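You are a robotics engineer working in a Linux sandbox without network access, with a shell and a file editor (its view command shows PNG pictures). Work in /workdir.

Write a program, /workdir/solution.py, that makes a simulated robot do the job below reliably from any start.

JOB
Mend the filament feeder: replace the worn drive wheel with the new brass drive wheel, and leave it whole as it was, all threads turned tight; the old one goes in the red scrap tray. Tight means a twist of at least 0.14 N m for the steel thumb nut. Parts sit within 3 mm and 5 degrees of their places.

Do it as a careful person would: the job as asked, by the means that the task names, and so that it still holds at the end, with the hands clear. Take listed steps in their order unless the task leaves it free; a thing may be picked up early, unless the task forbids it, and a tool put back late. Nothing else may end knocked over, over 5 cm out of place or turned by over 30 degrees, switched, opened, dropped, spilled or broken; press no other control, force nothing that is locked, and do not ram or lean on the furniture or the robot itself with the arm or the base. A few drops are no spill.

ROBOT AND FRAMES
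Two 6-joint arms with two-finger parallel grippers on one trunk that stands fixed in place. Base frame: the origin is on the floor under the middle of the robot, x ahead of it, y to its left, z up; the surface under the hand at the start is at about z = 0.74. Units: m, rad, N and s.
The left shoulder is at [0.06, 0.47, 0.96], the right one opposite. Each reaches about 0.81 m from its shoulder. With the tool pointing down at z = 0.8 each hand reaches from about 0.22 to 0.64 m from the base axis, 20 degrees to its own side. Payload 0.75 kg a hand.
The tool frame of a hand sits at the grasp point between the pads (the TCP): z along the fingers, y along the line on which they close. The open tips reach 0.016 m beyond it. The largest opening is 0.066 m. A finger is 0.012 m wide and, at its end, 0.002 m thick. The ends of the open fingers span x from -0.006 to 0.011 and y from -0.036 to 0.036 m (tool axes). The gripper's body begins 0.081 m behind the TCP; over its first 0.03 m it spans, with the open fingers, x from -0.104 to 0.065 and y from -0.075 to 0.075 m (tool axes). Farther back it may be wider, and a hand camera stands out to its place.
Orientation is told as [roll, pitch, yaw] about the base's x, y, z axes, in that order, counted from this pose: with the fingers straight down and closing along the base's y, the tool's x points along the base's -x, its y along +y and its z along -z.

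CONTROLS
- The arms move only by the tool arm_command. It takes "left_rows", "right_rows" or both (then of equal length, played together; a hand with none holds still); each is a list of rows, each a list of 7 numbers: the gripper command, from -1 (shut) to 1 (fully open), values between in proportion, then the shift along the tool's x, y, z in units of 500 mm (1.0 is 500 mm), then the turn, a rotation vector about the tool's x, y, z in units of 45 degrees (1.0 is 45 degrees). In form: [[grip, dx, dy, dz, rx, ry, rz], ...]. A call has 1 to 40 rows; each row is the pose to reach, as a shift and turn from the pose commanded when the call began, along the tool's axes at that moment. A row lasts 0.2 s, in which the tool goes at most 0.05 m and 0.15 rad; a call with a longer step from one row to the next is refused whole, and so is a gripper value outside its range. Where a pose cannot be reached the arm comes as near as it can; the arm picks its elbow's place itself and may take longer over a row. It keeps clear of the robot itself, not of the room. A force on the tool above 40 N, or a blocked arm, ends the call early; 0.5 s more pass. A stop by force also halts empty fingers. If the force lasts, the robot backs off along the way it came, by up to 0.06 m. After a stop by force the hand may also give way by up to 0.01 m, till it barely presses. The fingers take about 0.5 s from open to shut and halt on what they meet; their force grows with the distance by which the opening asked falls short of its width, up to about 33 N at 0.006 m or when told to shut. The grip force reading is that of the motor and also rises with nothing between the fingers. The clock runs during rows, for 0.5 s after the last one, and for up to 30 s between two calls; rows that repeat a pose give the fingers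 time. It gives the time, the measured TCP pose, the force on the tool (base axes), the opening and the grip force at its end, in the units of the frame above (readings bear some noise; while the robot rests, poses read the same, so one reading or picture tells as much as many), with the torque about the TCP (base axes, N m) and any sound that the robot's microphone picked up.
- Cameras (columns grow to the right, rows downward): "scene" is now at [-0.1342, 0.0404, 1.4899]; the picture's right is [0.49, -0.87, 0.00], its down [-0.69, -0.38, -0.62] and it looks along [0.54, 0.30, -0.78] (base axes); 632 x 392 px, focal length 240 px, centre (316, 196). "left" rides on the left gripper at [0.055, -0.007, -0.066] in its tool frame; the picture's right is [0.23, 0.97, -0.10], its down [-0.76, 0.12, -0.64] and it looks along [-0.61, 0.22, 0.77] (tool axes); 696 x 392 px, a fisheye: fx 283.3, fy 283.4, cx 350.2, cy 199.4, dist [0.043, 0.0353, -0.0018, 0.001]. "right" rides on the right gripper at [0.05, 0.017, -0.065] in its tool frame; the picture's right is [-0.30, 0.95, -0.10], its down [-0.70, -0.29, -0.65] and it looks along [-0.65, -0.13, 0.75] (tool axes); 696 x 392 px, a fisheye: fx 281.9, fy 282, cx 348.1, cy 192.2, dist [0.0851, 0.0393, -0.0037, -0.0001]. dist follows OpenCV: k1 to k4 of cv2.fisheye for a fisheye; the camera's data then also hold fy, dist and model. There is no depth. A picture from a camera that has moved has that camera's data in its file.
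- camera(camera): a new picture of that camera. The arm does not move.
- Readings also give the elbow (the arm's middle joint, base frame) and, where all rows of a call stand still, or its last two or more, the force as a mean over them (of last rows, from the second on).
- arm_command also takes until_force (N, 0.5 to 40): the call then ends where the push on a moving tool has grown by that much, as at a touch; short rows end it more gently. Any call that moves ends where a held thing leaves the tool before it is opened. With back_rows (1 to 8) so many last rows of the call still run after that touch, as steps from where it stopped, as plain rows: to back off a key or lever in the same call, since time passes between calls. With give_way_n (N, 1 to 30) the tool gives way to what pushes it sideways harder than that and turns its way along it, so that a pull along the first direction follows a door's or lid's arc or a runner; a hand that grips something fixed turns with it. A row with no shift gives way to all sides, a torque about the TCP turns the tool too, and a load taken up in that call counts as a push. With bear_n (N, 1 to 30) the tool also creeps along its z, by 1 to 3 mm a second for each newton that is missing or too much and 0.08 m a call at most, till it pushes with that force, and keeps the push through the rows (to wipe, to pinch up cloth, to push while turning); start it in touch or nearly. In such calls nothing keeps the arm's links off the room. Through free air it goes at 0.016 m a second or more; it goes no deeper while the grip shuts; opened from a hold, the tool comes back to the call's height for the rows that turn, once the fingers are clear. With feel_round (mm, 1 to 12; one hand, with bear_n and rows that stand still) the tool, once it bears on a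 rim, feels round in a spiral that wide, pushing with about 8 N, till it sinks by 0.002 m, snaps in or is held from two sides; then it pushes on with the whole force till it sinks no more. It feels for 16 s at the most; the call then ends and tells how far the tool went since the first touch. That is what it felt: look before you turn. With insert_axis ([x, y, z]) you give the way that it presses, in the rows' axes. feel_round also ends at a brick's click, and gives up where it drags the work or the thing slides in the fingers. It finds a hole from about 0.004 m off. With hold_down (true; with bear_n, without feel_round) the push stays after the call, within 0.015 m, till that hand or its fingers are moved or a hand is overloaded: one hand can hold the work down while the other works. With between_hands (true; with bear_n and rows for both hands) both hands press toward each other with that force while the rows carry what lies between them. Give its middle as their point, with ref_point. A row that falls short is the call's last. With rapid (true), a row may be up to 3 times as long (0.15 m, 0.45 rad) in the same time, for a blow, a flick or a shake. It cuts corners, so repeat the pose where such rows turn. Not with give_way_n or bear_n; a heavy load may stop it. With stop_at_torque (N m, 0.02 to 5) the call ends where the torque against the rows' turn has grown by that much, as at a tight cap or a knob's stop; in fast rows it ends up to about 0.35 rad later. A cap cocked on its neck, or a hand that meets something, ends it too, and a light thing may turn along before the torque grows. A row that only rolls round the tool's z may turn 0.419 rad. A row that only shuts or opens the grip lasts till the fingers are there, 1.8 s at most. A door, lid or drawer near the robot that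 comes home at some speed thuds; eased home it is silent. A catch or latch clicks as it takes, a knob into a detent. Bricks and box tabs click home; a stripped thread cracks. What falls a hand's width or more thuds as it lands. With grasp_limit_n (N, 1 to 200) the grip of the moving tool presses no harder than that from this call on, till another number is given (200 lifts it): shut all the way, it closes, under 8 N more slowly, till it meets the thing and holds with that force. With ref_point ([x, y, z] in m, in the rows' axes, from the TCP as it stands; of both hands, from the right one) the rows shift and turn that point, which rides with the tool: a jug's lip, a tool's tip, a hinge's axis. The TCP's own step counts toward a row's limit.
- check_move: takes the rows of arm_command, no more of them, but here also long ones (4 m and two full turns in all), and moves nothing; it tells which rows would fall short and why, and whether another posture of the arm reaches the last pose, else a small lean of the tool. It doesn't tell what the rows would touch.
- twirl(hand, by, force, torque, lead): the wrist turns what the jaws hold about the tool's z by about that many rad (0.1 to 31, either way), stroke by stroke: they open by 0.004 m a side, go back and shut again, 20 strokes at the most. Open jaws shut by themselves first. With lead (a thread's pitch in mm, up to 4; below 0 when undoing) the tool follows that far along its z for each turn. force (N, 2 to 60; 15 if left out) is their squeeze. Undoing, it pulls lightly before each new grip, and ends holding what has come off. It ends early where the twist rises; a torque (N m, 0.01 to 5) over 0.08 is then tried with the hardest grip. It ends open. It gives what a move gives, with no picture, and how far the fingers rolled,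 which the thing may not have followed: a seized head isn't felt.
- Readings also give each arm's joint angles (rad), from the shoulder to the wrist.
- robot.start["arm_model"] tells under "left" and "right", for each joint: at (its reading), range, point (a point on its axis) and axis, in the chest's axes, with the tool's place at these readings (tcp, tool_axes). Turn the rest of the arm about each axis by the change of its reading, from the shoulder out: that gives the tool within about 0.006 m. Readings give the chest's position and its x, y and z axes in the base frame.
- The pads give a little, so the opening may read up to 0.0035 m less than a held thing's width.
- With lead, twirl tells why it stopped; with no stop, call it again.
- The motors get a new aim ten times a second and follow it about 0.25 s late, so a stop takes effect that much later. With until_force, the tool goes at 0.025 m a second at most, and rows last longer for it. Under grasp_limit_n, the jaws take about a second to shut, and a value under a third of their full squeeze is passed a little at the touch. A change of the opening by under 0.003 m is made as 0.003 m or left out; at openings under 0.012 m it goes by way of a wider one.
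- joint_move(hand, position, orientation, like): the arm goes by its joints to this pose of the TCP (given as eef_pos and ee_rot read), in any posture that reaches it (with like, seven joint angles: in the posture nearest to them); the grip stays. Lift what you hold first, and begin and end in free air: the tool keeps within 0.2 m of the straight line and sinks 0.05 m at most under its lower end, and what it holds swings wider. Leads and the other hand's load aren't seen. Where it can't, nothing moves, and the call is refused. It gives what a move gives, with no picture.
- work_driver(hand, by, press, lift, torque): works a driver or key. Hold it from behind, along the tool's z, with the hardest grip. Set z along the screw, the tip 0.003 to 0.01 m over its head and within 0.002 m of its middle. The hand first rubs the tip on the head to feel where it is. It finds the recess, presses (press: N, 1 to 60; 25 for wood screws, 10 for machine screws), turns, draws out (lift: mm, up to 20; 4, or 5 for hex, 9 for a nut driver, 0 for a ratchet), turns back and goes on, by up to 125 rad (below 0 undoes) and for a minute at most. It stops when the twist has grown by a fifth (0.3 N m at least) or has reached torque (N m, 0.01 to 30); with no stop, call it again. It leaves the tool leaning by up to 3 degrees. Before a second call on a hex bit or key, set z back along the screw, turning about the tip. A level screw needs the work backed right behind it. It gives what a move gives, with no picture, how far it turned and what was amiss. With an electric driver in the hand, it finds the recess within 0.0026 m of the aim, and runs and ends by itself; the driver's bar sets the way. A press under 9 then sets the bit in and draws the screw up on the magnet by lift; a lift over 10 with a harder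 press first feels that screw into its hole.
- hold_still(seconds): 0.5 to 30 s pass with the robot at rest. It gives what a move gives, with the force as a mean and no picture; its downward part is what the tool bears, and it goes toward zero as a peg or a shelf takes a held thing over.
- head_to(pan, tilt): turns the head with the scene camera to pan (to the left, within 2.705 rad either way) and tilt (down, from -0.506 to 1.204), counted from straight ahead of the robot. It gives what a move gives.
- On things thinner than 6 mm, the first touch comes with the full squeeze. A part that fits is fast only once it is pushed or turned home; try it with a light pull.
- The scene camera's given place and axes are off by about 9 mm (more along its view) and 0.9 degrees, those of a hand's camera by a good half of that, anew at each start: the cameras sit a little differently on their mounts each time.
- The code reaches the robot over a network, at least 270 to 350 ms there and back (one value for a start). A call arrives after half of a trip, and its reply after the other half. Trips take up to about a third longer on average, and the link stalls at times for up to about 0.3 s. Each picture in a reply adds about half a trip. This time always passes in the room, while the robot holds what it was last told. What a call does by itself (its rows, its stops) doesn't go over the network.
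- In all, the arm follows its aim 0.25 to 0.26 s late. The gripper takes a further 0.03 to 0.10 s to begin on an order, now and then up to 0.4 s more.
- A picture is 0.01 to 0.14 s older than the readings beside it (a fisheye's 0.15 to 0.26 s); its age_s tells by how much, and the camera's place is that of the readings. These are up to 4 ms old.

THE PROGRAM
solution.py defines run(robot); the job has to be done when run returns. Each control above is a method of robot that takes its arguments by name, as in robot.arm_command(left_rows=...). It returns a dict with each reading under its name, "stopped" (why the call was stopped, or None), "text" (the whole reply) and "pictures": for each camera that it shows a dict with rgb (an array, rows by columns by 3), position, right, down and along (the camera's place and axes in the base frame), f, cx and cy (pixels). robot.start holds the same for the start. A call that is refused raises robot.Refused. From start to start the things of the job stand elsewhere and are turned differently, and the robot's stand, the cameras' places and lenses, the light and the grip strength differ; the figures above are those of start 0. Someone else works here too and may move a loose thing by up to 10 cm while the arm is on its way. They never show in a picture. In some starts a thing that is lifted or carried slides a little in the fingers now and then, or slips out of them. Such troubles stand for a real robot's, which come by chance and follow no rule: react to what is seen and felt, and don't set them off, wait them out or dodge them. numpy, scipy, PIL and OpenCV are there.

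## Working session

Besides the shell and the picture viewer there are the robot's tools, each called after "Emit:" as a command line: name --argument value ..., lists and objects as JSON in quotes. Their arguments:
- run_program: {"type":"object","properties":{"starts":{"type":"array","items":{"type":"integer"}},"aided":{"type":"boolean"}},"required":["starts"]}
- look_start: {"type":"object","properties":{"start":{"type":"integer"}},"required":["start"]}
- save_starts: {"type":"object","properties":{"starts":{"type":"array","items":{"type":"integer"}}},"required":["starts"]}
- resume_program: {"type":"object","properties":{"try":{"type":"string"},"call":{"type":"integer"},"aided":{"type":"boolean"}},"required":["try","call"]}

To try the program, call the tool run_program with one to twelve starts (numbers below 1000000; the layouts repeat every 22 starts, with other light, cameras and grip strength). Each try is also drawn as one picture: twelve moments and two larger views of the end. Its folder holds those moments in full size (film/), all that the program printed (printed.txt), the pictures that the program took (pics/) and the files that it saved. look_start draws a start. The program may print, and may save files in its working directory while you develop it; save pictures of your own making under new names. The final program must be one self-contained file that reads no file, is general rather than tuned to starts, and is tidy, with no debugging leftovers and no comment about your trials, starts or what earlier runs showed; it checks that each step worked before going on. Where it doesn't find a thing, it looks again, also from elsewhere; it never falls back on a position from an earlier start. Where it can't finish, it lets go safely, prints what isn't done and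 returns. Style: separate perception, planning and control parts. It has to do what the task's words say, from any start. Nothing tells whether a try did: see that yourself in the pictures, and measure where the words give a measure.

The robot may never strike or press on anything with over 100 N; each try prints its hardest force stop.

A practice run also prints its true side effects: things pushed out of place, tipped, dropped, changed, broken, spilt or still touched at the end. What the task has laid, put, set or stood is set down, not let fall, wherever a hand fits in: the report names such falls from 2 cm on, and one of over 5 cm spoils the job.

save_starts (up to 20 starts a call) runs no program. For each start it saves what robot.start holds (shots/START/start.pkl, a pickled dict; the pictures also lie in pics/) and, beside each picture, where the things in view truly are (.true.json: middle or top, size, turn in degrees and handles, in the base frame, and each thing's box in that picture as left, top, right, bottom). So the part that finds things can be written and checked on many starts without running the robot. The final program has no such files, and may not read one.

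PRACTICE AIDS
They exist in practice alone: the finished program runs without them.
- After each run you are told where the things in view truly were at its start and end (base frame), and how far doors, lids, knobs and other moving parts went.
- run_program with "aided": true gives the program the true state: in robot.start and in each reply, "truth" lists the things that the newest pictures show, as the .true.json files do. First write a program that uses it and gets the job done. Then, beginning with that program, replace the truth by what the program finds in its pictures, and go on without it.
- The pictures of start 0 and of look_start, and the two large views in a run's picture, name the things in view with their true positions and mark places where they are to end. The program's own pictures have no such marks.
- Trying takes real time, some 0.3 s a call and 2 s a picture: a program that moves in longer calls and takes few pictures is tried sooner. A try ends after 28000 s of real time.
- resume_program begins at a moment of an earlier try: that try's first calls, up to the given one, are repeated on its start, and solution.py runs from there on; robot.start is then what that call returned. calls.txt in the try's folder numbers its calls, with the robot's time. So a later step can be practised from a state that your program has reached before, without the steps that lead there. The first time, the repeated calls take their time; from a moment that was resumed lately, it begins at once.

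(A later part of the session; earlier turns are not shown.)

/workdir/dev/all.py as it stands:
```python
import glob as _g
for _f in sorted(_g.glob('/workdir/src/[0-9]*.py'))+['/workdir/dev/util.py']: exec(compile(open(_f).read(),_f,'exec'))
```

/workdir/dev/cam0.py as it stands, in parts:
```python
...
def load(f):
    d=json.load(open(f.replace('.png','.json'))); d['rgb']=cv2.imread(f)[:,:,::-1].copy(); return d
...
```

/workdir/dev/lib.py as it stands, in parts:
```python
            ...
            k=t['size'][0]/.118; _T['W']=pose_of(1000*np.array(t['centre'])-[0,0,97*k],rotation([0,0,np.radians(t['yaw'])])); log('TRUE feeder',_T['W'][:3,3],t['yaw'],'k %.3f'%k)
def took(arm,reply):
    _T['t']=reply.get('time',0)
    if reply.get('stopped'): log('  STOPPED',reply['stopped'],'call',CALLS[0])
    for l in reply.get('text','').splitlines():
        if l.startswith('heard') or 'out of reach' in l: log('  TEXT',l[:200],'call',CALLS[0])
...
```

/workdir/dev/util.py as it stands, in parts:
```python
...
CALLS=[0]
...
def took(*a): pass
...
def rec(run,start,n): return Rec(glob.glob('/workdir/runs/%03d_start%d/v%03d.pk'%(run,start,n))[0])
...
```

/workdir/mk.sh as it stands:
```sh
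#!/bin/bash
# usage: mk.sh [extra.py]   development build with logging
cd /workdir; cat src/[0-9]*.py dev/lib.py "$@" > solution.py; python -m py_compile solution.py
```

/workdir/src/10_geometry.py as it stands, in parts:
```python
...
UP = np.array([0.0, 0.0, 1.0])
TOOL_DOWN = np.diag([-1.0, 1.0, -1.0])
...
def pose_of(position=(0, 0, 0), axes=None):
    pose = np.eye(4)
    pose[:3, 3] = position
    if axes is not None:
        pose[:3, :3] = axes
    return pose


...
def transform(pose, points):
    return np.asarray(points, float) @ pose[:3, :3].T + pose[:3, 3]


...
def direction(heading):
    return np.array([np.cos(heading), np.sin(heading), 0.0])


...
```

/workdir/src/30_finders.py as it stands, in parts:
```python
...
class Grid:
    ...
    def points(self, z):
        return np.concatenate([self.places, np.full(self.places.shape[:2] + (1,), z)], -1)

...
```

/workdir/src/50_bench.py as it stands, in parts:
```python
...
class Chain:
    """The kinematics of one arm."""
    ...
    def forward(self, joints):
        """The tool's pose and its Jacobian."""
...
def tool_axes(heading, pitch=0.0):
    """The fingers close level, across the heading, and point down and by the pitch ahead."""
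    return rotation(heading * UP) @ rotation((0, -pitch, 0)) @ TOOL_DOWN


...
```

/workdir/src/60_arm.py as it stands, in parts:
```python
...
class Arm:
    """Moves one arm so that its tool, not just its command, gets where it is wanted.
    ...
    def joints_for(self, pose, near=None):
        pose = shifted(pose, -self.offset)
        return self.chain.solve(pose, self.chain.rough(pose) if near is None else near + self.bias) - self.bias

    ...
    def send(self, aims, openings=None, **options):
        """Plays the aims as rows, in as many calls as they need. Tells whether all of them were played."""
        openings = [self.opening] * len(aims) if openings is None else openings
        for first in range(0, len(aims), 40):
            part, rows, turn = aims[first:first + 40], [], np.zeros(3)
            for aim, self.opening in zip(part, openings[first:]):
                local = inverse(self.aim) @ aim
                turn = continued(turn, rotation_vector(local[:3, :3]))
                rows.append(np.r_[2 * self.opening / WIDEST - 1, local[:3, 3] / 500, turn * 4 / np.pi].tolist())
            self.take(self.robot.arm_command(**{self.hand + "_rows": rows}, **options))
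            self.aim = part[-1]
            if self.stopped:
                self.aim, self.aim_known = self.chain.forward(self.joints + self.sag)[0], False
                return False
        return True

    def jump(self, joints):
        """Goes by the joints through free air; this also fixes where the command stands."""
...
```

Emit:
run_program --starts '[1,2,3,4,5,6,7,8,9,10,11,12]' --aided true

```text
start 1: the program crashed; ended at 509 s after 208 calls; force stops 0; side effects: none; picture: runs/021_start1/film.png
truly, at the start (base frame, m): feeder cover middle [0.502, 0.141, 0.828], turned -88.0 degrees; steel thumb nut middle [0.501, 0.187, 0.839], turned -10.0 degrees; steel thumb nut middle [0.504, 0.095, 0.84], turned -89.0 degrees; red hand wheel middle [0.502, 0.141, 0.84], turned -88.0 degrees; scrap top [0.573, -0.032, 0.739], turned 72.0 degrees; red scrap tray middle [0.573, -0.032, 0.747], turned 72.0 degrees
truly, at the end (base frame, m): brass drive wheel middle [0.582, 0.141, 0.745], turned -105.0 degrees; white gear middle [0.493, 0.277, 0.742], turned -46.0 degrees; feeder cover middle [0.332, 0.118, 0.739], turned -45.0 degrees; steel thumb nut middle [0.415, 0.277, 0.741], turned -61.0 degrees; steel thumb nut middle [0.349, 0.262, 0.741], turned -145.0 degrees; red hand wheel middle [0.397, 0.215, 0.741], turned -120.0 degrees; worn drive wheel middle [0.381, -0.021, 0.743], turned -36.0 degrees; scrap top [0.573, -0.032, 0.739], turned 72.0 degrees; leaflet middle [0.764, 0.137, 0.875], turned -93.0 degrees; red scrap tray middle [0.573, -0.032, 0.747], turned 72.0 degrees
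Mishap: a move was stopped (stopped in row 17 (left hand): the held thing left the tool; the commanded pose is now the measured one).
Mishap: no hand gets at the worn drive wheel.
Mishap: no hand gets at the worn drive wheel.
Mishap: no hand gets at the worn drive wheel.
Mishap: no hand gets at the worn drive wheel.
Mishap: no hand gets at the worn drive wheel.
Traceback (most recent call last):
  File "solution.py", line 1751, in run
    Job(robot).run()
    ~~~~~~~~~~~~~~^^
  File "solution.py", line 1743, in run
    self.attempt(self.scrap, bench.worn)
    ~~~~~~~~~~~~^^^^^^^^^^^^^^^^^^^^^^^^
  File "solution.py", line 1726, in attempt
    return step(*parts)
  File "solution.py", line 1684, in scrap
    self.fetch(part, hand, grasp.hold)
    ~~~~~~~~~~^^^^^^^^^^^^^^^^^^^^^^^^
  File "solution.py", line 1654, in fetch
    raise Mishap(f"no hand gets at the {part.kind.name}")
<run_path>.Mishap: no hand gets at the worn drive wheel

start 2: the program ran to its end; ended at 1077 s after 490 calls; force stops 0; side effects: none; picture: runs/021_start2/film.png
truly, at the start (base frame, m): brass drive wheel middle [0.32, -0.109, 0.752], turned 174.0 degrees; white gear middle [0.491, 0.149, 0.823], turned -86.0 degrees; feeder cover middle [0.491, 0.149, 0.836], turned -86.0 degrees; steel thumb nut middle [0.488, 0.195, 0.846], turned -86.0 degrees; steel thumb nut middle [0.494, 0.102, 0.847], turned 133.0 degrees; red hand wheel middle [0.491, 0.149, 0.847], turned -86.0 degrees; worn drive wheel middle [0.491, 0.149, 0.804], turned -86.0 degrees; scrap top [0.39, -0.012, 0.745], turned -102.0 degrees; red scrap tray middle [0.39, -0.012, 0.754], turned -102.0 degrees; leaflet middle [0.709, 0.243, 0.864], turned -87.0 degrees
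truly, at the end (base frame, m): feeder cover middle [0.491, 0.149, 0.836], turned -86.0 degrees; steel thumb nut middle [0.488, 0.195, 0.846], turned 118.0 degrees; steel thumb nut middle [0.494, 0.102, 0.846], turned -140.0 degrees; red hand wheel middle [0.491, 0.149, 0.847], turned -86.0 degrees; worn drive wheel middle [0.392, -0.004, 0.756], turned -44.0 degrees; scrap top [0.39, -0.012, 0.745], turned -102.0 degrees; red scrap tray middle [0.39, -0.012, 0.754], turned -102.0 degrees

start 3: the program crashed; ended at 802 s after 252 calls; force stops 0; side effects: none; picture: runs/021_start3/film.png
truly, at the start (base frame, m): brass drive wheel middle [0.562, -0.002, 0.751], turned -23.0 degrees; white gear middle [0.509, 0.107, 0.82], turned -95.0 degrees; feeder cover middle [0.509, 0.107, 0.832], turned -95.0 degrees; steel thumb nut middle [0.513, 0.152, 0.843], turned -95.0 degrees; steel thumb nut middle [0.506, 0.061, 0.843], turned 171.0 degrees; red hand wheel middle [0.509, 0.107, 0.844], turned -95.0 degrees; worn drive wheel middle [0.509, 0.107, 0.802], turned -95.0 degrees; scrap top [0.37, -0.046, 0.744], turned 14.0 degrees; red scrap tray middle [0.37, -0.046, 0.752], turned 14.0 degrees; leaflet middle [0.721, 0.072, 0.873], turned -99.0 degrees
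truly, at the end (base frame, m): brass drive wheel middle [0.562, -0.002, 0.751], turned -23.0 degrees; feeder cover middle [0.51, 0.107, 0.832], turned -95.0 degrees; steel thumb nut middle [0.351, 0.173, 0.747], turned -170.0 degrees; steel thumb nut middle [0.54, 0.022, 0.751], turned -5.0 degrees; red hand wheel middle [0.416, 0.187, 0.747], turned -134.0 degrees; scrap top [0.37, -0.046, 0.744], turned 14.0 degrees; red scrap tray middle [0.37, -0.046, 0.752], turned 14.0 degrees; leaflet middle [0.722, 0.072, 0.873], turned -99.0 degrees
Mishap: undoing a nut was stopped (stopped in row 14 (left hand): the held thing left the tool; the commanded pose is now the measured one).
Mishap: undoing a nut was stopped (stopped in row 9 (left hand): the held thing left the tool; the commanded pose is now the measured one).
Mishap: the fingers did not get down beside the thumb nut.
Mishap: the fingers did not close on the thumb nut.
Mishap: the fingers did not close on the thumb nut.
Mishap: the fingers did not get down beside the thumb nut.
Traceback (most recent call last):
  File "solution.py", line 1751, in run
    Job(robot).run()
    ~~~~~~~~~~~~~~^^
  File "solution.py", line 1742, in run
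    self.attempt(self.lay_aside, part)
    ~~~~~~~~~~~~^^^^^^^^^^^^^^^^^^^^^^
  File "solution.py", line 1726, in attempt
    return step(*parts)
  File "solution.py", line 1671, in lay_aside
    self.remove(part)
    ~~~~~~~~~~~^^^^^^
  File "solution.py", line 1666, in remove
    self.fitter.take_off(part, 32.0 if part.kind is KNOB else 8.0 if part.kind is NUT else 25.0)
    ~~~~~~~~~~~~~~~~~~~~^^^^^^^^^^^^^^^^^^^^^^^^^^^^^^^^^^^^^^^^^^^^^^^^^^^^^^^^^^^^^^^^^^^^^^^^
  File "solution.py", line 1399, in take_off
    self.hand.close_on(part, tool, grasp.hold)
    ~~~~~~~~~~~~~~~~~~^^^^^^^^^^^^^^^^^^^^^^^^
  File "solution.py", line 1285, in close_on
    raise Mishap(f"the fingers did not get down beside the {part.kind.name}")
<run_path>.Mishap: the fingers did not get down beside the thumb nut

start 4: the program ran to its end; ended at 1161 s after 515 calls; force stops 0; side effects: none; picture: runs/021_start4/film.png
truly, at the start (base frame, m): brass drive wheel middle [0.349, 0.005, 0.744], turned -87.0 degrees; feeder cover middle [0.489, 0.171, 0.829], turned -86.0 degrees; steel thumb nut middle [0.486, 0.218, 0.84], turned -86.0 degrees; steel thumb nut middle [0.492, 0.123, 0.84], turned 60.0 degrees; red hand wheel middle [0.489, 0.171, 0.841], turned -86.0 degrees; scrap top [0.49, -0.04, 0.737], turned -101.0 degrees; red scrap tray middle [0.49, -0.04, 0.746], turned -101.0 degrees; leaflet middle [0.674, 0.253, 0.862], turned -82.0 degrees
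truly, at the end (base frame, m): feeder cover middle [0.489, 0.17, 0.829], turned -86.0 degrees; steel thumb nut middle [0.486, 0.218, 0.84], turned -13.0 degrees; steel thumb nut middle [0.492, 0.123, 0.84], turned 125.0 degrees; red hand wheel middle [0.489, 0.171, 0.841], turned -87.0 degrees; worn drive wheel middle [0.494, -0.03, 0.748], turned -81.0 degrees; scrap top [0.49, -0.04, 0.737], turned -101.0 degrees; leaflet middle [0.674, 0.253, 0.862], turned -82.0 degrees; red scrap tray middle [0.49, -0.04, 0.746], turned -101.0 degrees

start 5: the program crashed; ended at 912 s after 392 calls; force stops 0; side effects: ff nut1 is still touched; picture: runs/021_start5/film.png
truly, at the start (base frame, m): brass drive wheel middle [0.609, 0.045, 0.754], turned 58.0 degrees; white gear middle [0.569, 0.221, 0.826], turned -84.0 degrees; feeder cover middle [0.569, 0.221, 0.839], turned -84.0 degrees; steel thumb nut middle [0.565, 0.268, 0.85], turned 52.0 degrees; steel thumb nut middle [0.574, 0.173, 0.851], turned -35.0 degrees; red hand wheel middle [0.569, 0.221, 0.851], turned -84.0 degrees; worn drive wheel middle [0.569, 0.221, 0.807], turned -84.0 degrees; scrap top [0.426, 0.185, 0.747], turned -51.0 degrees; red scrap tray middle [0.426, 0.185, 0.755], turned -51.0 degrees
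truly, at the end (base frame, m): feeder cover middle [0.57, 0.221, 0.839], turned -85.0 degrees; steel thumb nut middle [0.565, 0.268, 0.85], turned -64.0 degrees; steel thumb nut middle [0.418, 0.357, 0.885], turned -85.0 degrees; red hand wheel middle [0.462, 0.309, 0.75], turned -46.0 degrees; worn drive wheel middle [0.434, 0.185, 0.758], turned 25.0 degrees; scrap top [0.426, 0.185, 0.747], turned -51.0 degrees; red scrap tray middle [0.426, 0.185, 0.755], turned -51.0 degrees
Mishap: the fingers did not get down beside the cover.
Mishap: the fingers did not get down beside the thumb nut.
Mishap: the seat of the thumb nut cannot be reached.
Mishap: the seat of the thumb nut cannot be reached.
Mishap: the seat of the thumb nut cannot be reached.
Mishap: the seat of the thumb nut cannot be reached.
Mishap: the seat of the thumb nut cannot be reached.
Mishap: the seat of the thumb nut cannot be reached.
Traceback (most recent call last):
  File "solution.py", line 1751, in run
    Job(robot).run()
    ~~~~~~~~~~~~~~^^
  File "solution.py", line 1745, in run
    self.attempt(self.install, part)
    ~~~~~~~~~~~~^^^^^^^^^^^^^^^^^^^^
  File "solution.py", line 1726, in attempt
    return step(*parts)
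  File "solution.py", line 1699, in install
    fitter.put_on(part, self.bench.scale * Fitter.NUT_TRAVEL * (part.kind is NUT))
    ~~~~~~~~~~~~~^^^^^^^^^^^^^^^^^^^^^^^^^^^^^^^^^^^^^^^^^^^^^^^^^^^^^^^^^^^^^^^^^
  File "solution.py", line 1417, in put_on
    grasp = self.grasp_for(part, [hand.hold])
  File "solution.py", line 1378, in grasp_for
    raise Mishap(f"the seat of the {part.kind.name} cannot be reached")
<run_path>.Mishap: the seat of the thumb nut cannot be reached

start 6: the program ran to its end; ended at 1257 s after 575 calls; force stops 0; side effects: none; picture: runs/021_start6/film.png
truly, at the start (base frame, m): brass drive wheel middle [0.435, 0.005, 0.743], turned -95.0 degrees; white gear middle [0.496, 0.095, 0.811], turned -85.0 degrees; feeder cover middle [0.496, 0.095, 0.823], turned -85.0 degrees; steel thumb nut middle [0.492, 0.139, 0.834], turned 127.0 degrees; steel thumb nut middle [0.501, 0.05, 0.833], turned -85.0 degrees; red hand wheel middle [0.496, 0.095, 0.834], turned -85.0 degrees; worn drive wheel middle [0.496, 0.095, 0.793], turned -85.0 degrees; scrap top [0.409, -0.256, 0.736], turned 69.0 degrees; red scrap tray middle [0.409, -0.256, 0.745], turned 69.0 degrees
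truly, at the end (base frame, m): brass drive wheel middle [0.496, 0.095, 0.793], turned -164.0 degrees; white gear middle [0.497, 0.095, 0.811], turned -84.0 degrees; feeder cover middle [0.496, 0.095, 0.823], turned 95.0 degrees; steel thumb nut middle [0.492, 0.139, 0.833], turned -106.0 degrees; steel thumb nut middle [0.501, 0.05, 0.833], turned -13.0 degrees; red hand wheel middle [0.496, 0.095, 0.836], turned -86.0 degrees; worn drive wheel middle [0.429, -0.266, 0.747], turned -114.0 degrees; scrap top [0.409, -0.256, 0.736], turned 69.0 degrees; red scrap tray middle [0.409, -0.256, 0.745], turned 69.0 degrees
Mishap: a move was stopped (stopped in row 6 (left hand): the held thing left the tool; the commanded pose is now the measured one).
Mishap: a move was stopped (stopped in row 6 (left hand): the held thing left the tool; the commanded pose is now the measured one).
Mishap: a move was stopped (stopped in row 5 (left hand): the held thing left the tool; the commanded pose is now the measured one).
Mishap: a move was stopped (stopped in row 20 (left hand): the held thing left the tool; the commanded pose is now the measured one).

start 7: the program crashed; ended at 766 s after 259 calls; force stops 0; side effects: none; picture: runs/021_start7/film.png
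truly, at the start (base frame, m): brass drive wheel middle [0.541, -0.205, 0.76], turned 65.0 degrees; feeder cover middle [0.486, 0.078, 0.841], turned -83.0 degrees; steel thumb nut middle [0.481, 0.123, 0.853], turned 47.0 degrees; steel thumb nut middle [0.492, 0.033, 0.853], turned 83.0 degrees; red hand wheel middle [0.486, 0.078, 0.853], turned -83.0 degrees; scrap top [0.381, -0.047, 0.754], turned 46.0 degrees; red scrap tray middle [0.381, -0.047, 0.762], turned 46.0 degrees; leaflet middle [0.65, 0.085, 0.881], turned -83.0 degrees
truly, at the end (base frame, m): 
Mishap: the fingers did not get down beside the thumb nut.
Mishap: the fingers did not get down beside the thumb nut.
Mishap: undoing a nut was stopped (stopped in row 3 (left hand): the held thing left the tool; the commanded pose is now the measured one).
Mishap: the fingers did not close on the thumb nut.
Mishap: the fingers did not get down beside the thumb nut.
Mishap: undoing a nut was stopped (stopped in row 6 (left hand): the held thing left the tool; the commanded pose is now the measured one).
Traceback (most recent call last):
  File "solution.py", line 1751, in run
    Job(robot).run()
    ~~~~~~~~~~~~~~^^
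  File "solution.py", line 1742, in run
    self.attempt(self.lay_aside, part)
    ~~~~~~~~~~~~^^^^^^^^^^^^^^^^^^^^^^
  File "solution.py", line 1726, in attempt
    return step(*parts)
  File "solution.py", line 1671, in lay_aside
    self.remove(part)
    ~~~~~~~~~~~^^^^^^
  File "solution.py", line 1665, in remove
    self.fitter.unscrew(part, strokes)
    ~~~~~~~~~~~~~~~~~~~^^^^^^^^^^^^^^^
  File "solution.py", line 1480, in unscrew
    raise Mishap(f"undoing a nut was stopped ({arm.stopped})")
<run_path>.Mishap: undoing a nut was stopped (stopped in row 6 (left hand): the held thing left the tool; the commanded pose is now the measured one)

start 8: the program ran to its end; ended at 1092 s after 503 calls; force stops 0; side effects: none; picture: runs/021_start8/film.png
truly, at the start (base frame, m): brass drive wheel middle [0.341, 0.086, 0.756], turned 87.0 degrees; feeder cover middle [0.508, 0.199, 0.839], turned -85.0 degrees; steel thumb nut middle [0.504, 0.245, 0.849], turned -85.0 degrees; steel thumb nut middle [0.511, 0.153, 0.85], turned 79.0 degrees; red hand wheel middle [0.508, 0.199, 0.85], turned -85.0 degrees; scrap top [0.428, 0.047, 0.749], turned 63.0 degrees; red scrap tray middle [0.428, 0.047, 0.757], turned 63.0 degrees; leaflet middle [0.673, 0.185, 0.871], turned -77.0 degrees
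truly, at the end (base frame, m): feeder cover middle [0.507, 0.199, 0.839], turned -85.0 degrees; steel thumb nut middle [0.504, 0.245, 0.849], turned -112.0 degrees; steel thumb nut middle [0.511, 0.153, 0.849], turned 6.0 degrees; red hand wheel middle [0.508, 0.199, 0.85], turned -85.0 degrees; worn drive wheel middle [0.434, 0.048, 0.76], turned -53.0 degrees; scrap top [0.428, 0.047, 0.749], turned 63.0 degrees
Mishap: the fingers did not close on the thumb nut.
Mishap: the thumb nut is no longer where it stood.
Mishap: a nut did not get tight.
Mishap: a nut did not get tight.

start 9: the program crashed; ended at 721 s after 247 calls; force stops 0; side effects: none; picture: runs/021_start9/film.png
truly, at the start (base frame, m): brass drive wheel middle [0.43, 0.181, 0.744], turned -87.0 degrees; feeder cover middle [0.516, 0.094, 0.825], turned -89.0 degrees; steel thumb nut middle [0.515, 0.139, 0.835], turned -89.0 degrees; steel thumb nut middle [0.517, 0.049, 0.836], turned 89.0 degrees; red hand wheel middle [0.516, 0.094, 0.836], turned -89.0 degrees; scrap top [0.477, -0.214, 0.738], turned 51.0 degrees; red scrap tray middle [0.477, -0.214, 0.746], turned 51.0 degrees; leaflet middle [0.716, 0.051, 0.861], turned -100.0 degrees
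truly, at the end (base frame, m): brass drive wheel middle [0.43, 0.181, 0.744], turned -87.0 degrees; white gear middle [0.516, 0.094, 0.813], turned -89.0 degrees; feeder cover middle [0.516, 0.094, 0.825], turned -89.0 degrees; steel thumb nut middle [0.413, 0.118, 0.741], turned -30.0 degrees; steel thumb nut middle [0.569, -0.061, 0.741], turned -37.0 degrees; red hand wheel middle [0.365, 0.182, 0.741], turned -89.0 degrees; worn drive wheel middle [0.516, 0.094, 0.795], turned -89.0 degrees; scrap top [0.477, -0.214, 0.738], turned 51.0 degrees; leaflet middle [0.716, 0.051, 0.861], turned -100.0 degrees; red scrap tray middle [0.477, -0.214, 0.746], turned 51.0 degrees
Mishap: the fingers did not get down beside the thumb nut.
Mishap: the fingers did not close on the thumb nut.
Mishap: undoing a nut was stopped (stopped in row 4 (left hand): the held thing left the tool; the commanded pose is now the measured one).
Mishap: undoing a nut was stopped (stopped in row 4 (left hand): the held thing left the tool; the commanded pose is now the measured one).
Mishap: undoing a nut was stopped (stopped in row 4 (left hand): the held thing left the tool; the commanded pose is now the measured one).
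Mishap: the fingers did not close on the thumb nut.
Traceback (most recent call last):
  File "solution.py", line 1751, in run
    Job(robot).run()
    ~~~~~~~~~~~~~~^^
  File "solution.py", line 1742, in run
    self.attempt(self.lay_aside, part)
    ~~~~~~~~~~~~^^^^^^^^^^^^^^^^^^^^^^
  File "solution.py", line 1726, in attempt
    return step(*parts)
  File "solution.py", line 1671, in lay_aside
    self.remove(part)
    ~~~~~~~~~~~^^^^^^
  File "solution.py", line 1666, in remove
    self.fitter.take_off(part, 32.0 if part.kind is KNOB else 8.0 if part.kind is NUT else 25.0)
    ~~~~~~~~~~~~~~~~~~~~^^^^^^^^^^^^^^^^^^^^^^^^^^^^^^^^^^^^^^^^^^^^^^^^^^^^^^^^^^^^^^^^^^^^^^^^
  File "solution.py", line 1399, in take_off
    self.hand.close_on(part, tool, grasp.hold)
    ~~~~~~~~~~~~~~~~~~^^^^^^^^^^^^^^^^^^^^^^^^
  File "solution.py", line 1289, in close_on
    raise Mishap(f"the fingers did not close on the {part.kind.name}")
<run_path>.Mishap: the fingers did not close on the thumb nut

start 10: the program crashed; ended at 837 s after 293 calls; force stops 1, the hardest at 48 N; side effects: none; picture: runs/021_start10/film.png
truly, at the start (base frame, m): brass drive wheel middle [0.44, -0.035, 0.755], turned -167.0 degrees; feeder cover middle [0.512, 0.121, 0.837], turned -86.0 degrees; steel thumb nut middle [0.509, 0.167, 0.847], turned -86.0 degrees; steel thumb nut middle [0.515, 0.075, 0.847], turned 54.0 degrees; red hand wheel middle [0.512, 0.121, 0.848], turned -86.0 degrees; worn drive wheel middle [0.512, 0.121, 0.806], turned -86.0 degrees; scrap top [0.526, -0.086, 0.748], turned 84.0 degrees; red scrap tray middle [0.526, -0.086, 0.756], turned 84.0 degrees
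truly, at the end (base frame, m): brass drive wheel middle [0.44, -0.035, 0.755], turned -167.0 degrees; feeder cover middle [0.512, 0.121, 0.837], turned -86.0 degrees; steel thumb nut middle [0.441, 0.252, 0.751], turned 138.0 degrees; red hand wheel middle [0.41, 0.196, 0.751], turned -119.0 degrees; worn drive wheel middle [0.512, 0.121, 0.806], turned -86.0 degrees; scrap top [0.526, -0.086, 0.748], turned 84.0 degrees; red scrap tray middle [0.526, -0.086, 0.756], turned 84.0 degrees; leaflet middle [0.736, 0.109, 0.881], turned -84.0 degrees
Mishap: the fingers did not get down beside the thumb nut.
Mishap: undoing a nut was stopped (stopped in row 27 (left hand): the force on the tool passed its limit at 48 N (the readings are from after the stop); the commanded pose is now the measured one).
Mishap: a move was stopped (stopped in row 1 (left hand): the held thing left the tool; the commanded pose is now the measured one).
Mishap: undoing a nut was stopped (stopped in row 4 (left hand): the held thing left the tool; the commanded pose is now the measured one).
Mishap: undoing a nut was stopped (stopped in row 3 (left hand): the held thing left the tool; the commanded pose is now the measured one).
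Mishap: undoing a nut was stopped (stopped in row 4 (left hand): the held thing left the tool; the commanded pose is now the measured one).
Mishap: the fingers did not close on the thumb nut.
Traceback (most recent call last):
  File "solution.py", line 1751, in run
    Job(robot).run()
    ~~~~~~~~~~~~~~^^
  File "solution.py", line 1742, in run
    self.attempt(self.lay_aside, part)
    ~~~~~~~~~~~~^^^^^^^^^^^^^^^^^^^^^^
  File "solution.py", line 1726, in attempt
    return step(*parts)
  File "solution.py", line 1671, in lay_aside
    self.remove(part)
    ~~~~~~~~~~~^^^^^^
  File "solution.py", line 1666, in remove
    self.fitter.take_off(part, 32.0 if part.kind is KNOB else 8.0 if part.kind is NUT else 25.0)
    ~~~~~~~~~~~~~~~~~~~~^^^^^^^^^^^^^^^^^^^^^^^^^^^^^^^^^^^^^^^^^^^^^^^^^^^^^^^^^^^^^^^^^^^^^^^^
  File "solution.py", line 1399, in take_off
    self.hand.close_on(part, tool, grasp.hold)
    ~~~~~~~~~~~~~~~~~~^^^^^^^^^^^^^^^^^^^^^^^^
  File "solution.py", line 1289, in close_on
    raise Mishap(f"the fingers did not close on the {part.kind.name}")
<run_path>.Mishap: the fingers did not close on the thumb nut

start 11: the program crashed; ended at 732 s after 246 calls; force stops 0; side effects: none; picture: runs/021_start11/film.png
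truly, at the start (base frame, m): brass drive wheel middle [0.373, -0.005, 0.745], turned 67.0 degrees; white gear middle [0.523, 0.136, 0.818], turned -90.0 degrees; feeder cover middle [0.523, 0.136, 0.831], turned -90.0 degrees; steel thumb nut middle [0.524, 0.183, 0.842], turned -90.0 degrees; steel thumb nut middle [0.523, 0.088, 0.842], turned 2.0 degrees; red hand wheel middle [0.523, 0.136, 0.843], turned -90.0 degrees; worn drive wheel middle [0.523, 0.136, 0.799], turned -90.0 degrees; scrap top [0.442, -0.11, 0.738], turned -152.0 degrees; red scrap tray middle [0.442, -0.11, 0.747], turned -152.0 degrees
truly, at the end (base frame, m): brass drive wheel middle [0.373, -0.005, 0.745], turned 67.0 degrees; feeder cover middle [0.524, 0.136, 0.831], turned -90.0 degrees; steel thumb nut middle [0.365, 0.192, 0.741], turned -180.0 degrees; steel thumb nut middle [0.591, 0.086, 0.745], turned -173.0 degrees; red hand wheel middle [0.429, 0.21, 0.741], turned -44.0 degrees; scrap top [0.442, -0.11, 0.738], turned -152.0 degrees; leaflet middle [0.716, 0.2, 0.877], turned -94.0 degrees; red scrap tray middle [0.442, -0.11, 0.747], turned -152.0 degrees
Mishap: the fingers did not get down beside the red hand wheel.
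Mishap: the fingers did not close on the thumb nut.
Mishap: the fingers did not close on the thumb nut.
Mishap: undoing a nut was stopped (stopped in row 10 (left hand): the held thing left the tool; the commanded pose is now the measured one).
Mishap: undoing a nut was stopped (stopped in row 4 (left hand): the held thing left the tool; the commanded pose is now the measured one).
Mishap: the fingers did not get down beside the thumb nut.
Mishap: undoing a nut was stopped (stopped in row 7 (left hand): the held thing left the tool; the commanded pose is now the measured one).
Traceback (most recent call last):
  File "solution.py", line 1751, in run
    Job(robot).run()
    ~~~~~~~~~~~~~~^^
  File "solution.py", line 1742, in run
    self.attempt(self.lay_aside, part)
    ~~~~~~~~~~~~^^^^^^^^^^^^^^^^^^^^^^
  File "solution.py", line 1726, in attempt
    return step(*parts)
  File "solution.py", line 1671, in lay_aside
    self.remove(part)
    ~~~~~~~~~~~^^^^^^
  File "solution.py", line 1665, in remove
    self.fitter.unscrew(part, strokes)
    ~~~~~~~~~~~~~~~~~~~^^^^^^^^^^^^^^^
  File "solution.py", line 1480, in unscrew
    raise Mishap(f"undoing a nut was stopped ({arm.stopped})")
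<run_path>.Mishap: undoing a nut was stopped (stopped in row 7 (left hand): the held thing left the tool; the commanded pose is now the measured one)

start 12: the program crashed; ended at 1195 s after 553 calls; force stops 0; side effects: none; picture: runs/021_start12/film.png
truly, at the start (base frame, m): brass drive wheel middle [0.363, -0.044, 0.747], turned 66.0 degrees; feeder cover middle [0.497, 0.141, 0.831], turned -84.0 degrees; steel thumb nut middle [0.492, 0.187, 0.842], turned -168.0 degrees; steel thumb nut middle [0.501, 0.094, 0.842], turned -84.0 degrees; red hand wheel middle [0.497, 0.141, 0.843], turned -84.0 degrees; scrap top [0.533, -0.039, 0.741], turned 23.0 degrees; leaflet middle [0.711, 0.21, 0.859], turned -90.0 degrees; red scrap tray middle [0.533, -0.039, 0.749], turned 23.0 degrees
truly, at the end (base frame, m): brass drive wheel middle [0.497, 0.141, 0.8], turned -38.0 degrees; white gear middle [0.497, 0.141, 0.818], turned -69.0 degrees; feeder cover middle [0.497, 0.141, 0.831], turned -85.0 degrees; steel thumb nut middle [0.492, 0.187, 0.842], turned -4.0 degrees; steel thumb nut middle [0.384, 0.281, 0.743], turned 139.0 degrees; red hand wheel middle [0.398, 0.217, 0.743], turned -31.0 degrees; worn drive wheel middle [0.535, -0.038, 0.751], turned -96.0 degrees; scrap top [0.533, -0.039, 0.741], turned 23.0 degrees; leaflet middle [0.711, 0.21, 0.859], turned -90.0 degrees; red scrap tray middle [0.533, -0.039, 0.749], turned 23.0 degrees
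Mishap: the fingers did not get down beside the thumb nut.
Mishap: the fingers did not get down beside the cover.
Mishap: the fingers did not get down beside the worn drive wheel.
Mishap: the fingers did not close on the brass drive wheel.
Mishap: a nut did not get tight.
Mishap: a nut did not get tight.
Mishap: a nut did not get tight.
Mishap: a nut did not get tight.
Mishap: a nut did not get tight.
Mishap: a nut did not get tight.
Traceback (most recent call last):
  File "solution.py", line 1751, in run
    Job(robot).run()
    ~~~~~~~~~~~~~~^^
  File "solution.py", line 1745, in run
    self.attempt(self.install, part)
    ~~~~~~~~~~~~^^^^^^^^^^^^^^^^^^^^
  File "solution.py", line 1726, in attempt
    return step(*parts)
  File "solution.py", line 1703, in install
    raise Mishap("a nut did not get tight")
<run_path>.Mishap: a nut did not get tight
```

```bash
cd /workdir; for s in 1 2 3 4 5 6 7 8 9 10 11 12; do echo -n "$s: "; grep "straddle" runs/021_start$s/log.txt | awk '{printf "%s ", $3}' | cut -c1-60; grep "site left" runs/021_start$s/log.txt | tail -1 | tr -s ' ' | cut -c1-110; done; awk '/STEP lay_aside .*nut/{n++} n==2' runs/021_start3/log.txt | cut -c1-150 | tr -s ' ' | head -30
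```

```text
1: 0.000 0.000 
 site left k 0.959 [ 502.5 143.4 735.3 -152.5] b [ -0. 6. -5. -27. -14. -66.] M [-2.4 1.9 -8.3 4. 5.1 6.4] res
2: 0.000 0.000 0.000 0.000 
 site left k 0.972 [ 493. 155.6 741.9 -149.6] b [ 0. 3. -3. -28. -58. 20.] M [1.2 3.1 9.2 4.6 2. 1.5] res [ 0.
3: 0.000 0.035 0.035 0.035 0.040 0.035 0.035 
 site left k 0.948 [ 507.7 100.3 740.6 -166.2] b [ 0. 8. -7. 17. 43. -96.] M [ 3.1 -0.6 -9.9 6.8 0.5 0.5] res 
4: 0.000 0.000 0.000 0.000 
 site left k 0.993 [ 488.9 171.6 732.6 -150.2] b [ 0. 9. -11. -0. -4. -5.] M [-0.2 1.2 -9.8 -1. 8.8 6.8] res [
5: 0.000 0.030 0.000 
 site left k 0.991 [ 569.3 222.7 743.5 -146.8] b [ -0. 7. -2. -10. -25. -57.] M [ -0.7 2.3 -11.2 9.6 0.1 0.6] 
6: 0.000 0.105 0.000 0.100 
 site left k 0.931 [ 497.9 98.7 733.1 -148.2] b [ 0. 4. -8. 27. -33. -64.] M [-2.6 -5. -0.2 8.7 -0.5 -2.2] res
7: 0.000 0.110 0.115 0.115 0.115 0.115 0.115 
 site left k 0.945 [ 486.4 79.6 750.2 -145.4] b [ 0. -6. 9. 3. -12. 19.] M [-7.6 1.4 -7.3 -6.2 2.2 2.3] res [0
8: 0.000 0.000 0.000 0.000 0.000 0.000 
 site left k 0.959 [ 507.5 197.6 746. -149.5] b [ 0. -2. 5. 14. 5. 3.] M [-3.7 2.9 3.5 5.7 -2.8 -2.7] res [ 0.
9: 0.000 0.000 0.140 0.140 0.140 0.140 0.140 0.140 
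 site left k 0.931 [ 515.6 93.9 733.8 -155.7] b [ 0. 3. 7. 40. -20. -4.] M [-3.9 -5.1 -9.7 -4.3 1.3 2.5] res [
10: 0.000 0.000 0.085 0.080 0.085 0.080 0.080 0.080 
 site left k 0.955 [ 514.9 121.6 742.2 -152.4] b [ -0. 4. -11. 59. -12. 30.] M [ 6.5 0.4 0.2 -5.2 1.9 0.7] res
11: 0.000 0.060 0.055 0.060 0.060 0.060 0.060 
 site left k 0.992 [ 525.4 138.2 733.5 -158.6] b [ 0. 5. -13. 19. -12. 15.] M [-1.6 -6.7 -2.1 -3.9 4.3 3.6] re
12: 0.000 0.000 0.000 0.000 0.000 0.000 0.000 0.000 0.000 
 site left k 0.970 [ 495.8 139.7 738.1 -146.3] b [ -0. 1. 1. -16. 12. 21.] M [-0.8 5.1 -4.9 1.4 1.8 1.7] res [
STEP lay_aside ['thumb nut'] call 81
 look 18 left call 84 t 224 true [350. 167. 748.] tilt 0 true [505. 54. 844.] tilt 0
 feeder [-0.51 -0.24 -0.06 -0.9 -1.89 0.45] sup 0.97 n 289
 on seat thumb nut [-0.04 0.23 0.43] sup 0.91 n 43 col 0.75 lean 0.10 roll 0.02
 settle 1 True [ 0.2 -1.8 1.7] [-3. -5. 1.]
 settle 6 False [ 1. -1.7 1.1] [-6. -6. -1.]
 straddle lean 0.035 roll 2.70
 stroke [0.79 0.06 5.77] [ 2.4 -2.9 0.1]
 stroke [1.22 1.06 8.73] [-2.6 1.8 0. ]
 stroke [ 1.63 -0.63 12.47] [-7.2 6.7 0.1]
 stroke [ 1.13 -1.61 0.63] [ 8.3 -8.1 -0.3]
 stroke [-0.01 1.16 11.33] [-6.3 5.2 -0.3]
 stroke [ 1.85 0.1 11.63] [-6.3 5.7 0.7]
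 stroke [2.25 0.01 7.07] [ 5.8 -6. 0.5]
 STOPPED stopped in row 14 (left hand): the held thing left the tool; the commanded pose is now the measured one call 101
MISHAP undoing a nut was stopped (stopped in row 14 (left hand): the held thing left the tool; the commanded pose is now the measured one) call 101
```

```bash
cd /workdir && grep -B5 -m2 "MISHAP" runs/021_start12/log.txt | cut -c1-130 | tr -s ' '; echo; grep -B22 -m1 "MISHAP a nut" runs/021_start12/log.txt | cut -c1-150 | sed 's/stopped in row/row/; s/(left hand): the torque grew by the amount asked; the commanded pose is now the measured one//' | tr -s ' '; echo;  grep -B5 -m1 "MISHAP" runs/021_start11/log.txt | cut -c1-130 | tr -s ' '; grep -h "out of reach" runs/021*/log.txt | wc -l; for s in 1 2 3 4 5 6 7 8 9 10 11 12; do echo -n "$s:$(grep -c 'settle.*False' runs/021_start$s/log.txt)/$(grep -c 'settle' runs/021_start$s/log.txt) "; done
```

```text
 look 19 left call 102 t 301 true [334. 230. 745.] tilt 0 true [501. 93. 848.] tilt 0
 feeder [ 0.05 -0.62 -0.19 -2.54 -1.45 -1.38] sup 0.95 n 295
 on seat thumb nut [ 0.13 -0.07 4.31] sup 0.81 n 42 col 0.79 lean 0.00 roll -0.00
 settle 0 True [-1.3 0.7 0. ] [-1. 4. -0.]
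 settle 3 False [ 1.2 -0.2 4.1] [-2. -2. -1.]
MISHAP the fingers did not get down beside the thumb nut call 106
--
 look 23 left call 148 t 436 true [496. 140. 833.] tilt 0
 feeder [ 0.05 -0.23 -0.09 0.71 3.21 1.32] sup 0.99 n 291
 on seat cover [ 0.02 -0.03 -0.03] sup 1.00 n 145 col 0.98 lean 0.00 roll 0.84
 settle 1 True [ 0.8 -0.3 -0.1] [ 6. -2. 3.]
 settle 3 False [-0.4 0.4 -3.4] [2. 2. 2.]
MISHAP the fingers did not get down beside the cover call 153

 look 52 left call 370 t 880 true [491. 186. 848.] tilt 0 true [382. 279. 745.] tilt 0
 feeder [ 0.35 0.21 -0.19 -1.54 5.31 0.4 ] sup 0.90 n 261
 on seat thumb nut [-0.21 -0.04 3.68] sup 0.92 n 45 col 0.79 lean 0.01 roll 0.12
 settle 0 True [-0.2 0.6 -1.6] [ 0. 1. -3.]
 settle 1 True [-0.1 0.4 0.6] [-1. -1. 1.]
 straddle lean 0.000 roll -2.69
 stroke [-0.01 1.71 4.87] [-5.3 2.2 0.2] [-0.03 -0.03 0.05]
 stroke [0.17 0.1 6.55] [-3.4 1.5 5.9] [0.02 0.08 0.08]
 stroke [-0.01 2.52 7.47] [0.1 0.4 4.8] [0.23 0.21 0.07]
 stroke [-0.32 1.62 5.92] [-5.6 2.6 4.3] [-0.06 0.17 0.06]
 stroke [0.2 0.67 5.23] [-5.1 3.4 3.8] [0.04 0.13 0.06]
 stroke [-0.05 1.13 4.41] [-4.8 1.7 3. ] [-0.06 0.12 0.04]
 STOPPED row 12 call 412
 stop row 12 [-0.01 0. -0.29] 1.2040000020
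 twist [0.02 0.11 0.14] 1.213
 twist [-0.07 -0.01 0.27] 1.239
 twist [0. 0.03 0.23] 1.279
 twist [0.03 0.06 0.31] 1.318
 twist [0.06 0.07 0.26] 1.363
 twist [0. 0.03 0.3 ] 1.398
 twist [-0.03 0.07 0.32] 1.443
 twist [0.05 0.1 0.21] 1.484
MISHAP a nut did not get tight call 423

 look 13 left call 33 t 76 true [525. 138. 842.] tilt 0
 feeder [ 0.09 -0.13 -0.14 2.12 -1.81 -0.73] sup 0.93 n 385
 on seat red hand wheel [ 0.14 -0.12 0.05] sup 0.88 n 45 col 0.98 lean 0.00 roll -0.06
 settle 5 True [-0.1 0.4 1.3] [ 5. 2. -1.]
 settle 3 False [ 1.3 -1.2 2.6] [ 1. -1. -1.]
MISHAP the fingers did not get down beside the red hand wheel call 42
0
1:4/21 2:12/49 3:9/28 4:9/52 5:8/46 6:14/60 7:6/28 8:10/51 9:6/30 10:18/28 11:9/28 12:12/62 
```

```bash
cd /workdir && cat > /tmp/v.py <<'E'
exec(open('/workdir/dev/all.py').read())
st=pickle.load(open('/workdir/shots/3/start.pkl','rb'))
c=Chain(st,'left'); print(c.points.round(1).tolist(),c.axes.round(2).tolist(),c.limits.round(2).tolist(),c.zero,c.span,c.wrist)
for s,n in ((3,18),(3,15),(12,18),(8,18),(2,18),(4,18),(11,13),(6,18)):
    r=rec(21,s,n); c=Chain(pickle.load(open(f'/workdir/shots/{s}/start.pkl','rb')),'left'); print(s,r.part and r.part.kind.name,r.joints,np.linalg.norm(transform(c.forward(r.joints)[0],c.wrist)-c.shoulder).round(1))
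for q in (0,.1,.2,.3,.4,.5,.6): print(q,np.linalg.norm(transform(c.forward(np.array([0,.8,q,0,1.6,0]))[0],c.wrist)-c.shoulder).round(1),end='; ')
E
python /tmp/v.py
```

```text
[[60.2, 469.9, 911.9], [60.2, 469.9, 960.0], [123.6, 417.1, 1254.5], [277.0, 289.5, 1268.2], [353.7, 225.7, 1275.1], [351.6, 227.2, 1170.4]] [[0.0, 0.0, -1.0], [0.64, 0.77, 0.0], [0.64, 0.77, 0.0], [-0.77, 0.64, -0.07], [0.64, 0.77, -0.0], [0.02, -0.01, 1.0]] [[-3.05, 3.05], [-1.82, 1.22], [0.03, 3.11], [-3.05, 3.05], [-1.83, 2.2], [-3.05, 3.05]] [0.69 0.08 1.43 0.   1.66 0.69] 605.8464717450612 [  -0.11   -0.03 -199.76]
3 thumb nut [ 0.76  0.96  0.64 -0.    1.4  -0.02] 590.9
3 thumb nut [ 0.63  0.79  0.95 -0.02  1.37  0.11] 562.9
12 thumb nut [0.7  0.95 0.66 0.02 1.53 0.  ] 589.6
8 thumb nut [ 0.62  0.8   0.93 -0.02  1.42 -0.1 ] 566.0
2 red hand wheel [ 0.62  0.77  0.97  0.03  1.45 -0.12] 561.1
4 thumb nut [ 0.67  0.82  0.9  -0.    1.43 -0.04] 568.7
11 red hand wheel [ 0.62  0.96  0.66 -0.02  1.56  0.06] 589.6
6 thumb nut [ 0.57  0.52  1.79 -0.03  0.86  0.12] 423.6
0 603.1; 0.1 605.3; 0.2 606.0; 0.3 605.1; 0.4 602.8; 0.5 599.0; 0.6 593.6; 
```

```bash
cd /workdir && python - <<'E'
p='src/60_arm.py'; s=open(p).read()
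s=s.replace('''            self.aim = part[-1]
''','''            traced(self, part)  #dev
            self.aim = part[-1]
''')
open(p,'w').write(s)
p='dev/lib.py'; s=open(p).read()
s=s.replace("def took(arm,reply):\n","_TF=open('trace.pks','wb')\ndef traced(arm,aims):\n    r=arm._reply; h=arm.hand\n    pickle.dump(dict(hand=h,call=CALLS[0],aims=np.array(aims),joints=arm.joints,raw=r[h+'_joint angles'],pos=r[h+'_eef_pos'],rot=r[h+'_ee_rot'],force=arm.force,torque=arm.torque,gap=arm.gap,t=r['time'],stopped=arm.stopped,known=arm.aim_known,sag=arm.sag.copy(),play=arm.play.copy(),tag=_T.get('tag')),_TF); _TF.flush()\ndef took(arm,reply):\n    arm._reply=reply\n")
open(p,'w').write(s)
E
cat >> dev/util.py <<'E'
def traced(*a): pass
def trace(run,start):
    out=[]
    with open('/workdir/runs/%03d_start%d/trace.pks'%(run,start),'rb') as h:
        while True:
            try: out.append(pickle.load(h))
            except Exception: return out
E
cat > dev/e15.py <<'E'
def run(robot):
    A=Arm(robot,'left'); B=Arm(robot,'right'); rng=np.random.default_rng(1)
    B.jump(B.joints_for(pose_of(B.shoulder+(240,70,-30),TOOL_DOWN)))
    amp=np.array([12,28,22,8,8,12])/1000; mid=np.array([0,-15,-11,0,0,0])/1000
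    for R in (500,580,598):
        d=np.sqrt(R**2-150**2); q0=A.joints_for(pose_of(A.shoulder+d*direction(-.85)-50*UP,tool_axes(-.85))); A.jump(q0)
        def cmd(tag,q,n=1):
            _T['tag']=(R,tag,q); A.send([A.chain.forward(q)[0]]*n)
        for s in np.r_[np.arange(0,12),np.arange(12,-12,-1),np.arange(-12,13)]/12: cmd('tri',q0+mid+amp*s)
        for i in range(3): cmd('hold',q0+mid+amp,3)
        for i in range(30): cmd('rand',q0+mid+amp*rng.uniform(-1,1,6))
E
./mk.sh dev/e15.py
```

```text
(no output)
```

Emit:
run_program --starts '[3,10,12]' --aided true

```text
start 3: the program ran to its end; ended at 314 s after 286 calls; force stops 0; side effects: none; picture: runs/022_start3/film.png
truly, at the start (base frame, m): brass drive wheel middle [0.562, -0.002, 0.751], turned -23.0 degrees; white gear middle [0.509, 0.107, 0.82], turned -95.0 degrees; feeder cover middle [0.509, 0.107, 0.832], turned -95.0 degrees; steel thumb nut middle [0.513, 0.152, 0.843], turned -95.0 degrees; steel thumb nut middle [0.506, 0.061, 0.843], turned 171.0 degrees; red hand wheel middle [0.509, 0.107, 0.844], turned -95.0 degrees; worn drive wheel middle [0.509, 0.107, 0.802], turned -95.0 degrees; scrap top [0.37, -0.046, 0.744], turned 14.0 degrees; red scrap tray middle [0.37, -0.046, 0.752], turned 14.0 degrees; leaflet middle [0.721, 0.072, 0.873], turned -99.0 degrees
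truly, at the end (base frame, m): feeder cover middle [0.509, 0.107, 0.832], turned -95.0 degrees; steel thumb nut middle [0.513, 0.152, 0.843], turned -95.0 degrees; steel thumb nut middle [0.506, 0.061, 0.843], turned 171.0 degrees; red hand wheel middle [0.509, 0.107, 0.844], turned -95.0 degrees; scrap top [0.37, -0.046, 0.744], turned 14.0 degrees; red scrap tray middle [0.37, -0.046, 0.752], turned 14.0 degrees; leaflet middle [0.721, 0.072, 0.873], turned -99.0 degrees

start 10: the program ran to its end; ended at 321 s after 286 calls; force stops 0; side effects: none; picture: runs/022_start10/film.png
truly, at the start (base frame, m): brass drive wheel middle [0.44, -0.035, 0.755], turned -167.0 degrees; feeder cover middle [0.512, 0.121, 0.837], turned -86.0 degrees; steel thumb nut middle [0.509, 0.167, 0.847], turned -86.0 degrees; steel thumb nut middle [0.515, 0.075, 0.847], turned 54.0 degrees; red hand wheel middle [0.512, 0.121, 0.848], turned -86.0 degrees; worn drive wheel middle [0.512, 0.121, 0.806], turned -86.0 degrees; scrap top [0.526, -0.086, 0.748], turned 84.0 degrees; red scrap tray middle [0.526, -0.086, 0.756], turned 84.0 degrees
truly, at the end (base frame, m): brass drive wheel middle [0.44, -0.035, 0.755], turned -167.0 degrees; feeder cover middle [0.512, 0.121, 0.837], turned -86.0 degrees; steel thumb nut middle [0.509, 0.167, 0.847], turned -86.0 degrees; steel thumb nut middle [0.515, 0.075, 0.847], turned 54.0 degrees; red hand wheel middle [0.512, 0.121, 0.848], turned -86.0 degrees; worn drive wheel middle [0.512, 0.121, 0.806], turned -86.0 degrees; scrap top [0.526, -0.086, 0.748], turned 84.0 degrees; red scrap tray middle [0.526, -0.086, 0.756], turned 84.0 degrees; leaflet middle [0.736, 0.109, 0.881], turned -84.0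 degrees

start 12: the program ran to its end; ended at 302 s after 286 calls; force stops 0; side effects: none; picture: runs/022_start12/film.png
truly, at the start (base frame, m): brass drive wheel middle [0.363, -0.044, 0.747], turned 66.0 degrees; feeder cover middle [0.497, 0.141, 0.831], turned -84.0 degrees; steel thumb nut middle [0.492, 0.187, 0.842], turned -168.0 degrees; steel thumb nut middle [0.501, 0.094, 0.842], turned -84.0 degrees; red hand wheel middle [0.497, 0.141, 0.843], turned -84.0 degrees; scrap top [0.533, -0.039, 0.741], turned 23.0 degrees; leaflet middle [0.711, 0.21, 0.859], turned -90.0 degrees; red scrap tray middle [0.533, -0.039, 0.749], turned 23.0 degrees
truly, at the end (base frame, m): brass drive wheel middle [0.363, -0.044, 0.747], turned 66.0 degrees; white gear middle [0.497, 0.141, 0.818], turned -84.0 degrees; feeder cover middle [0.497, 0.141, 0.831], turned -84.0 degrees; steel thumb nut middle [0.492, 0.187, 0.842], turned -168.0 degrees; steel thumb nut middle [0.501, 0.094, 0.842], turned -84.0 degrees; red hand wheel middle [0.497, 0.141, 0.843], turned -84.0 degrees; worn drive wheel middle [0.497, 0.141, 0.8], turned -84.0 degrees; scrap top [0.533, -0.039, 0.741], turned 23.0 degrees; red scrap tray middle [0.533, -0.039, 0.749], turned 23.0 degrees; leaflet middle [0.711, 0.21, 0.859], turned -90.0 degrees
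```

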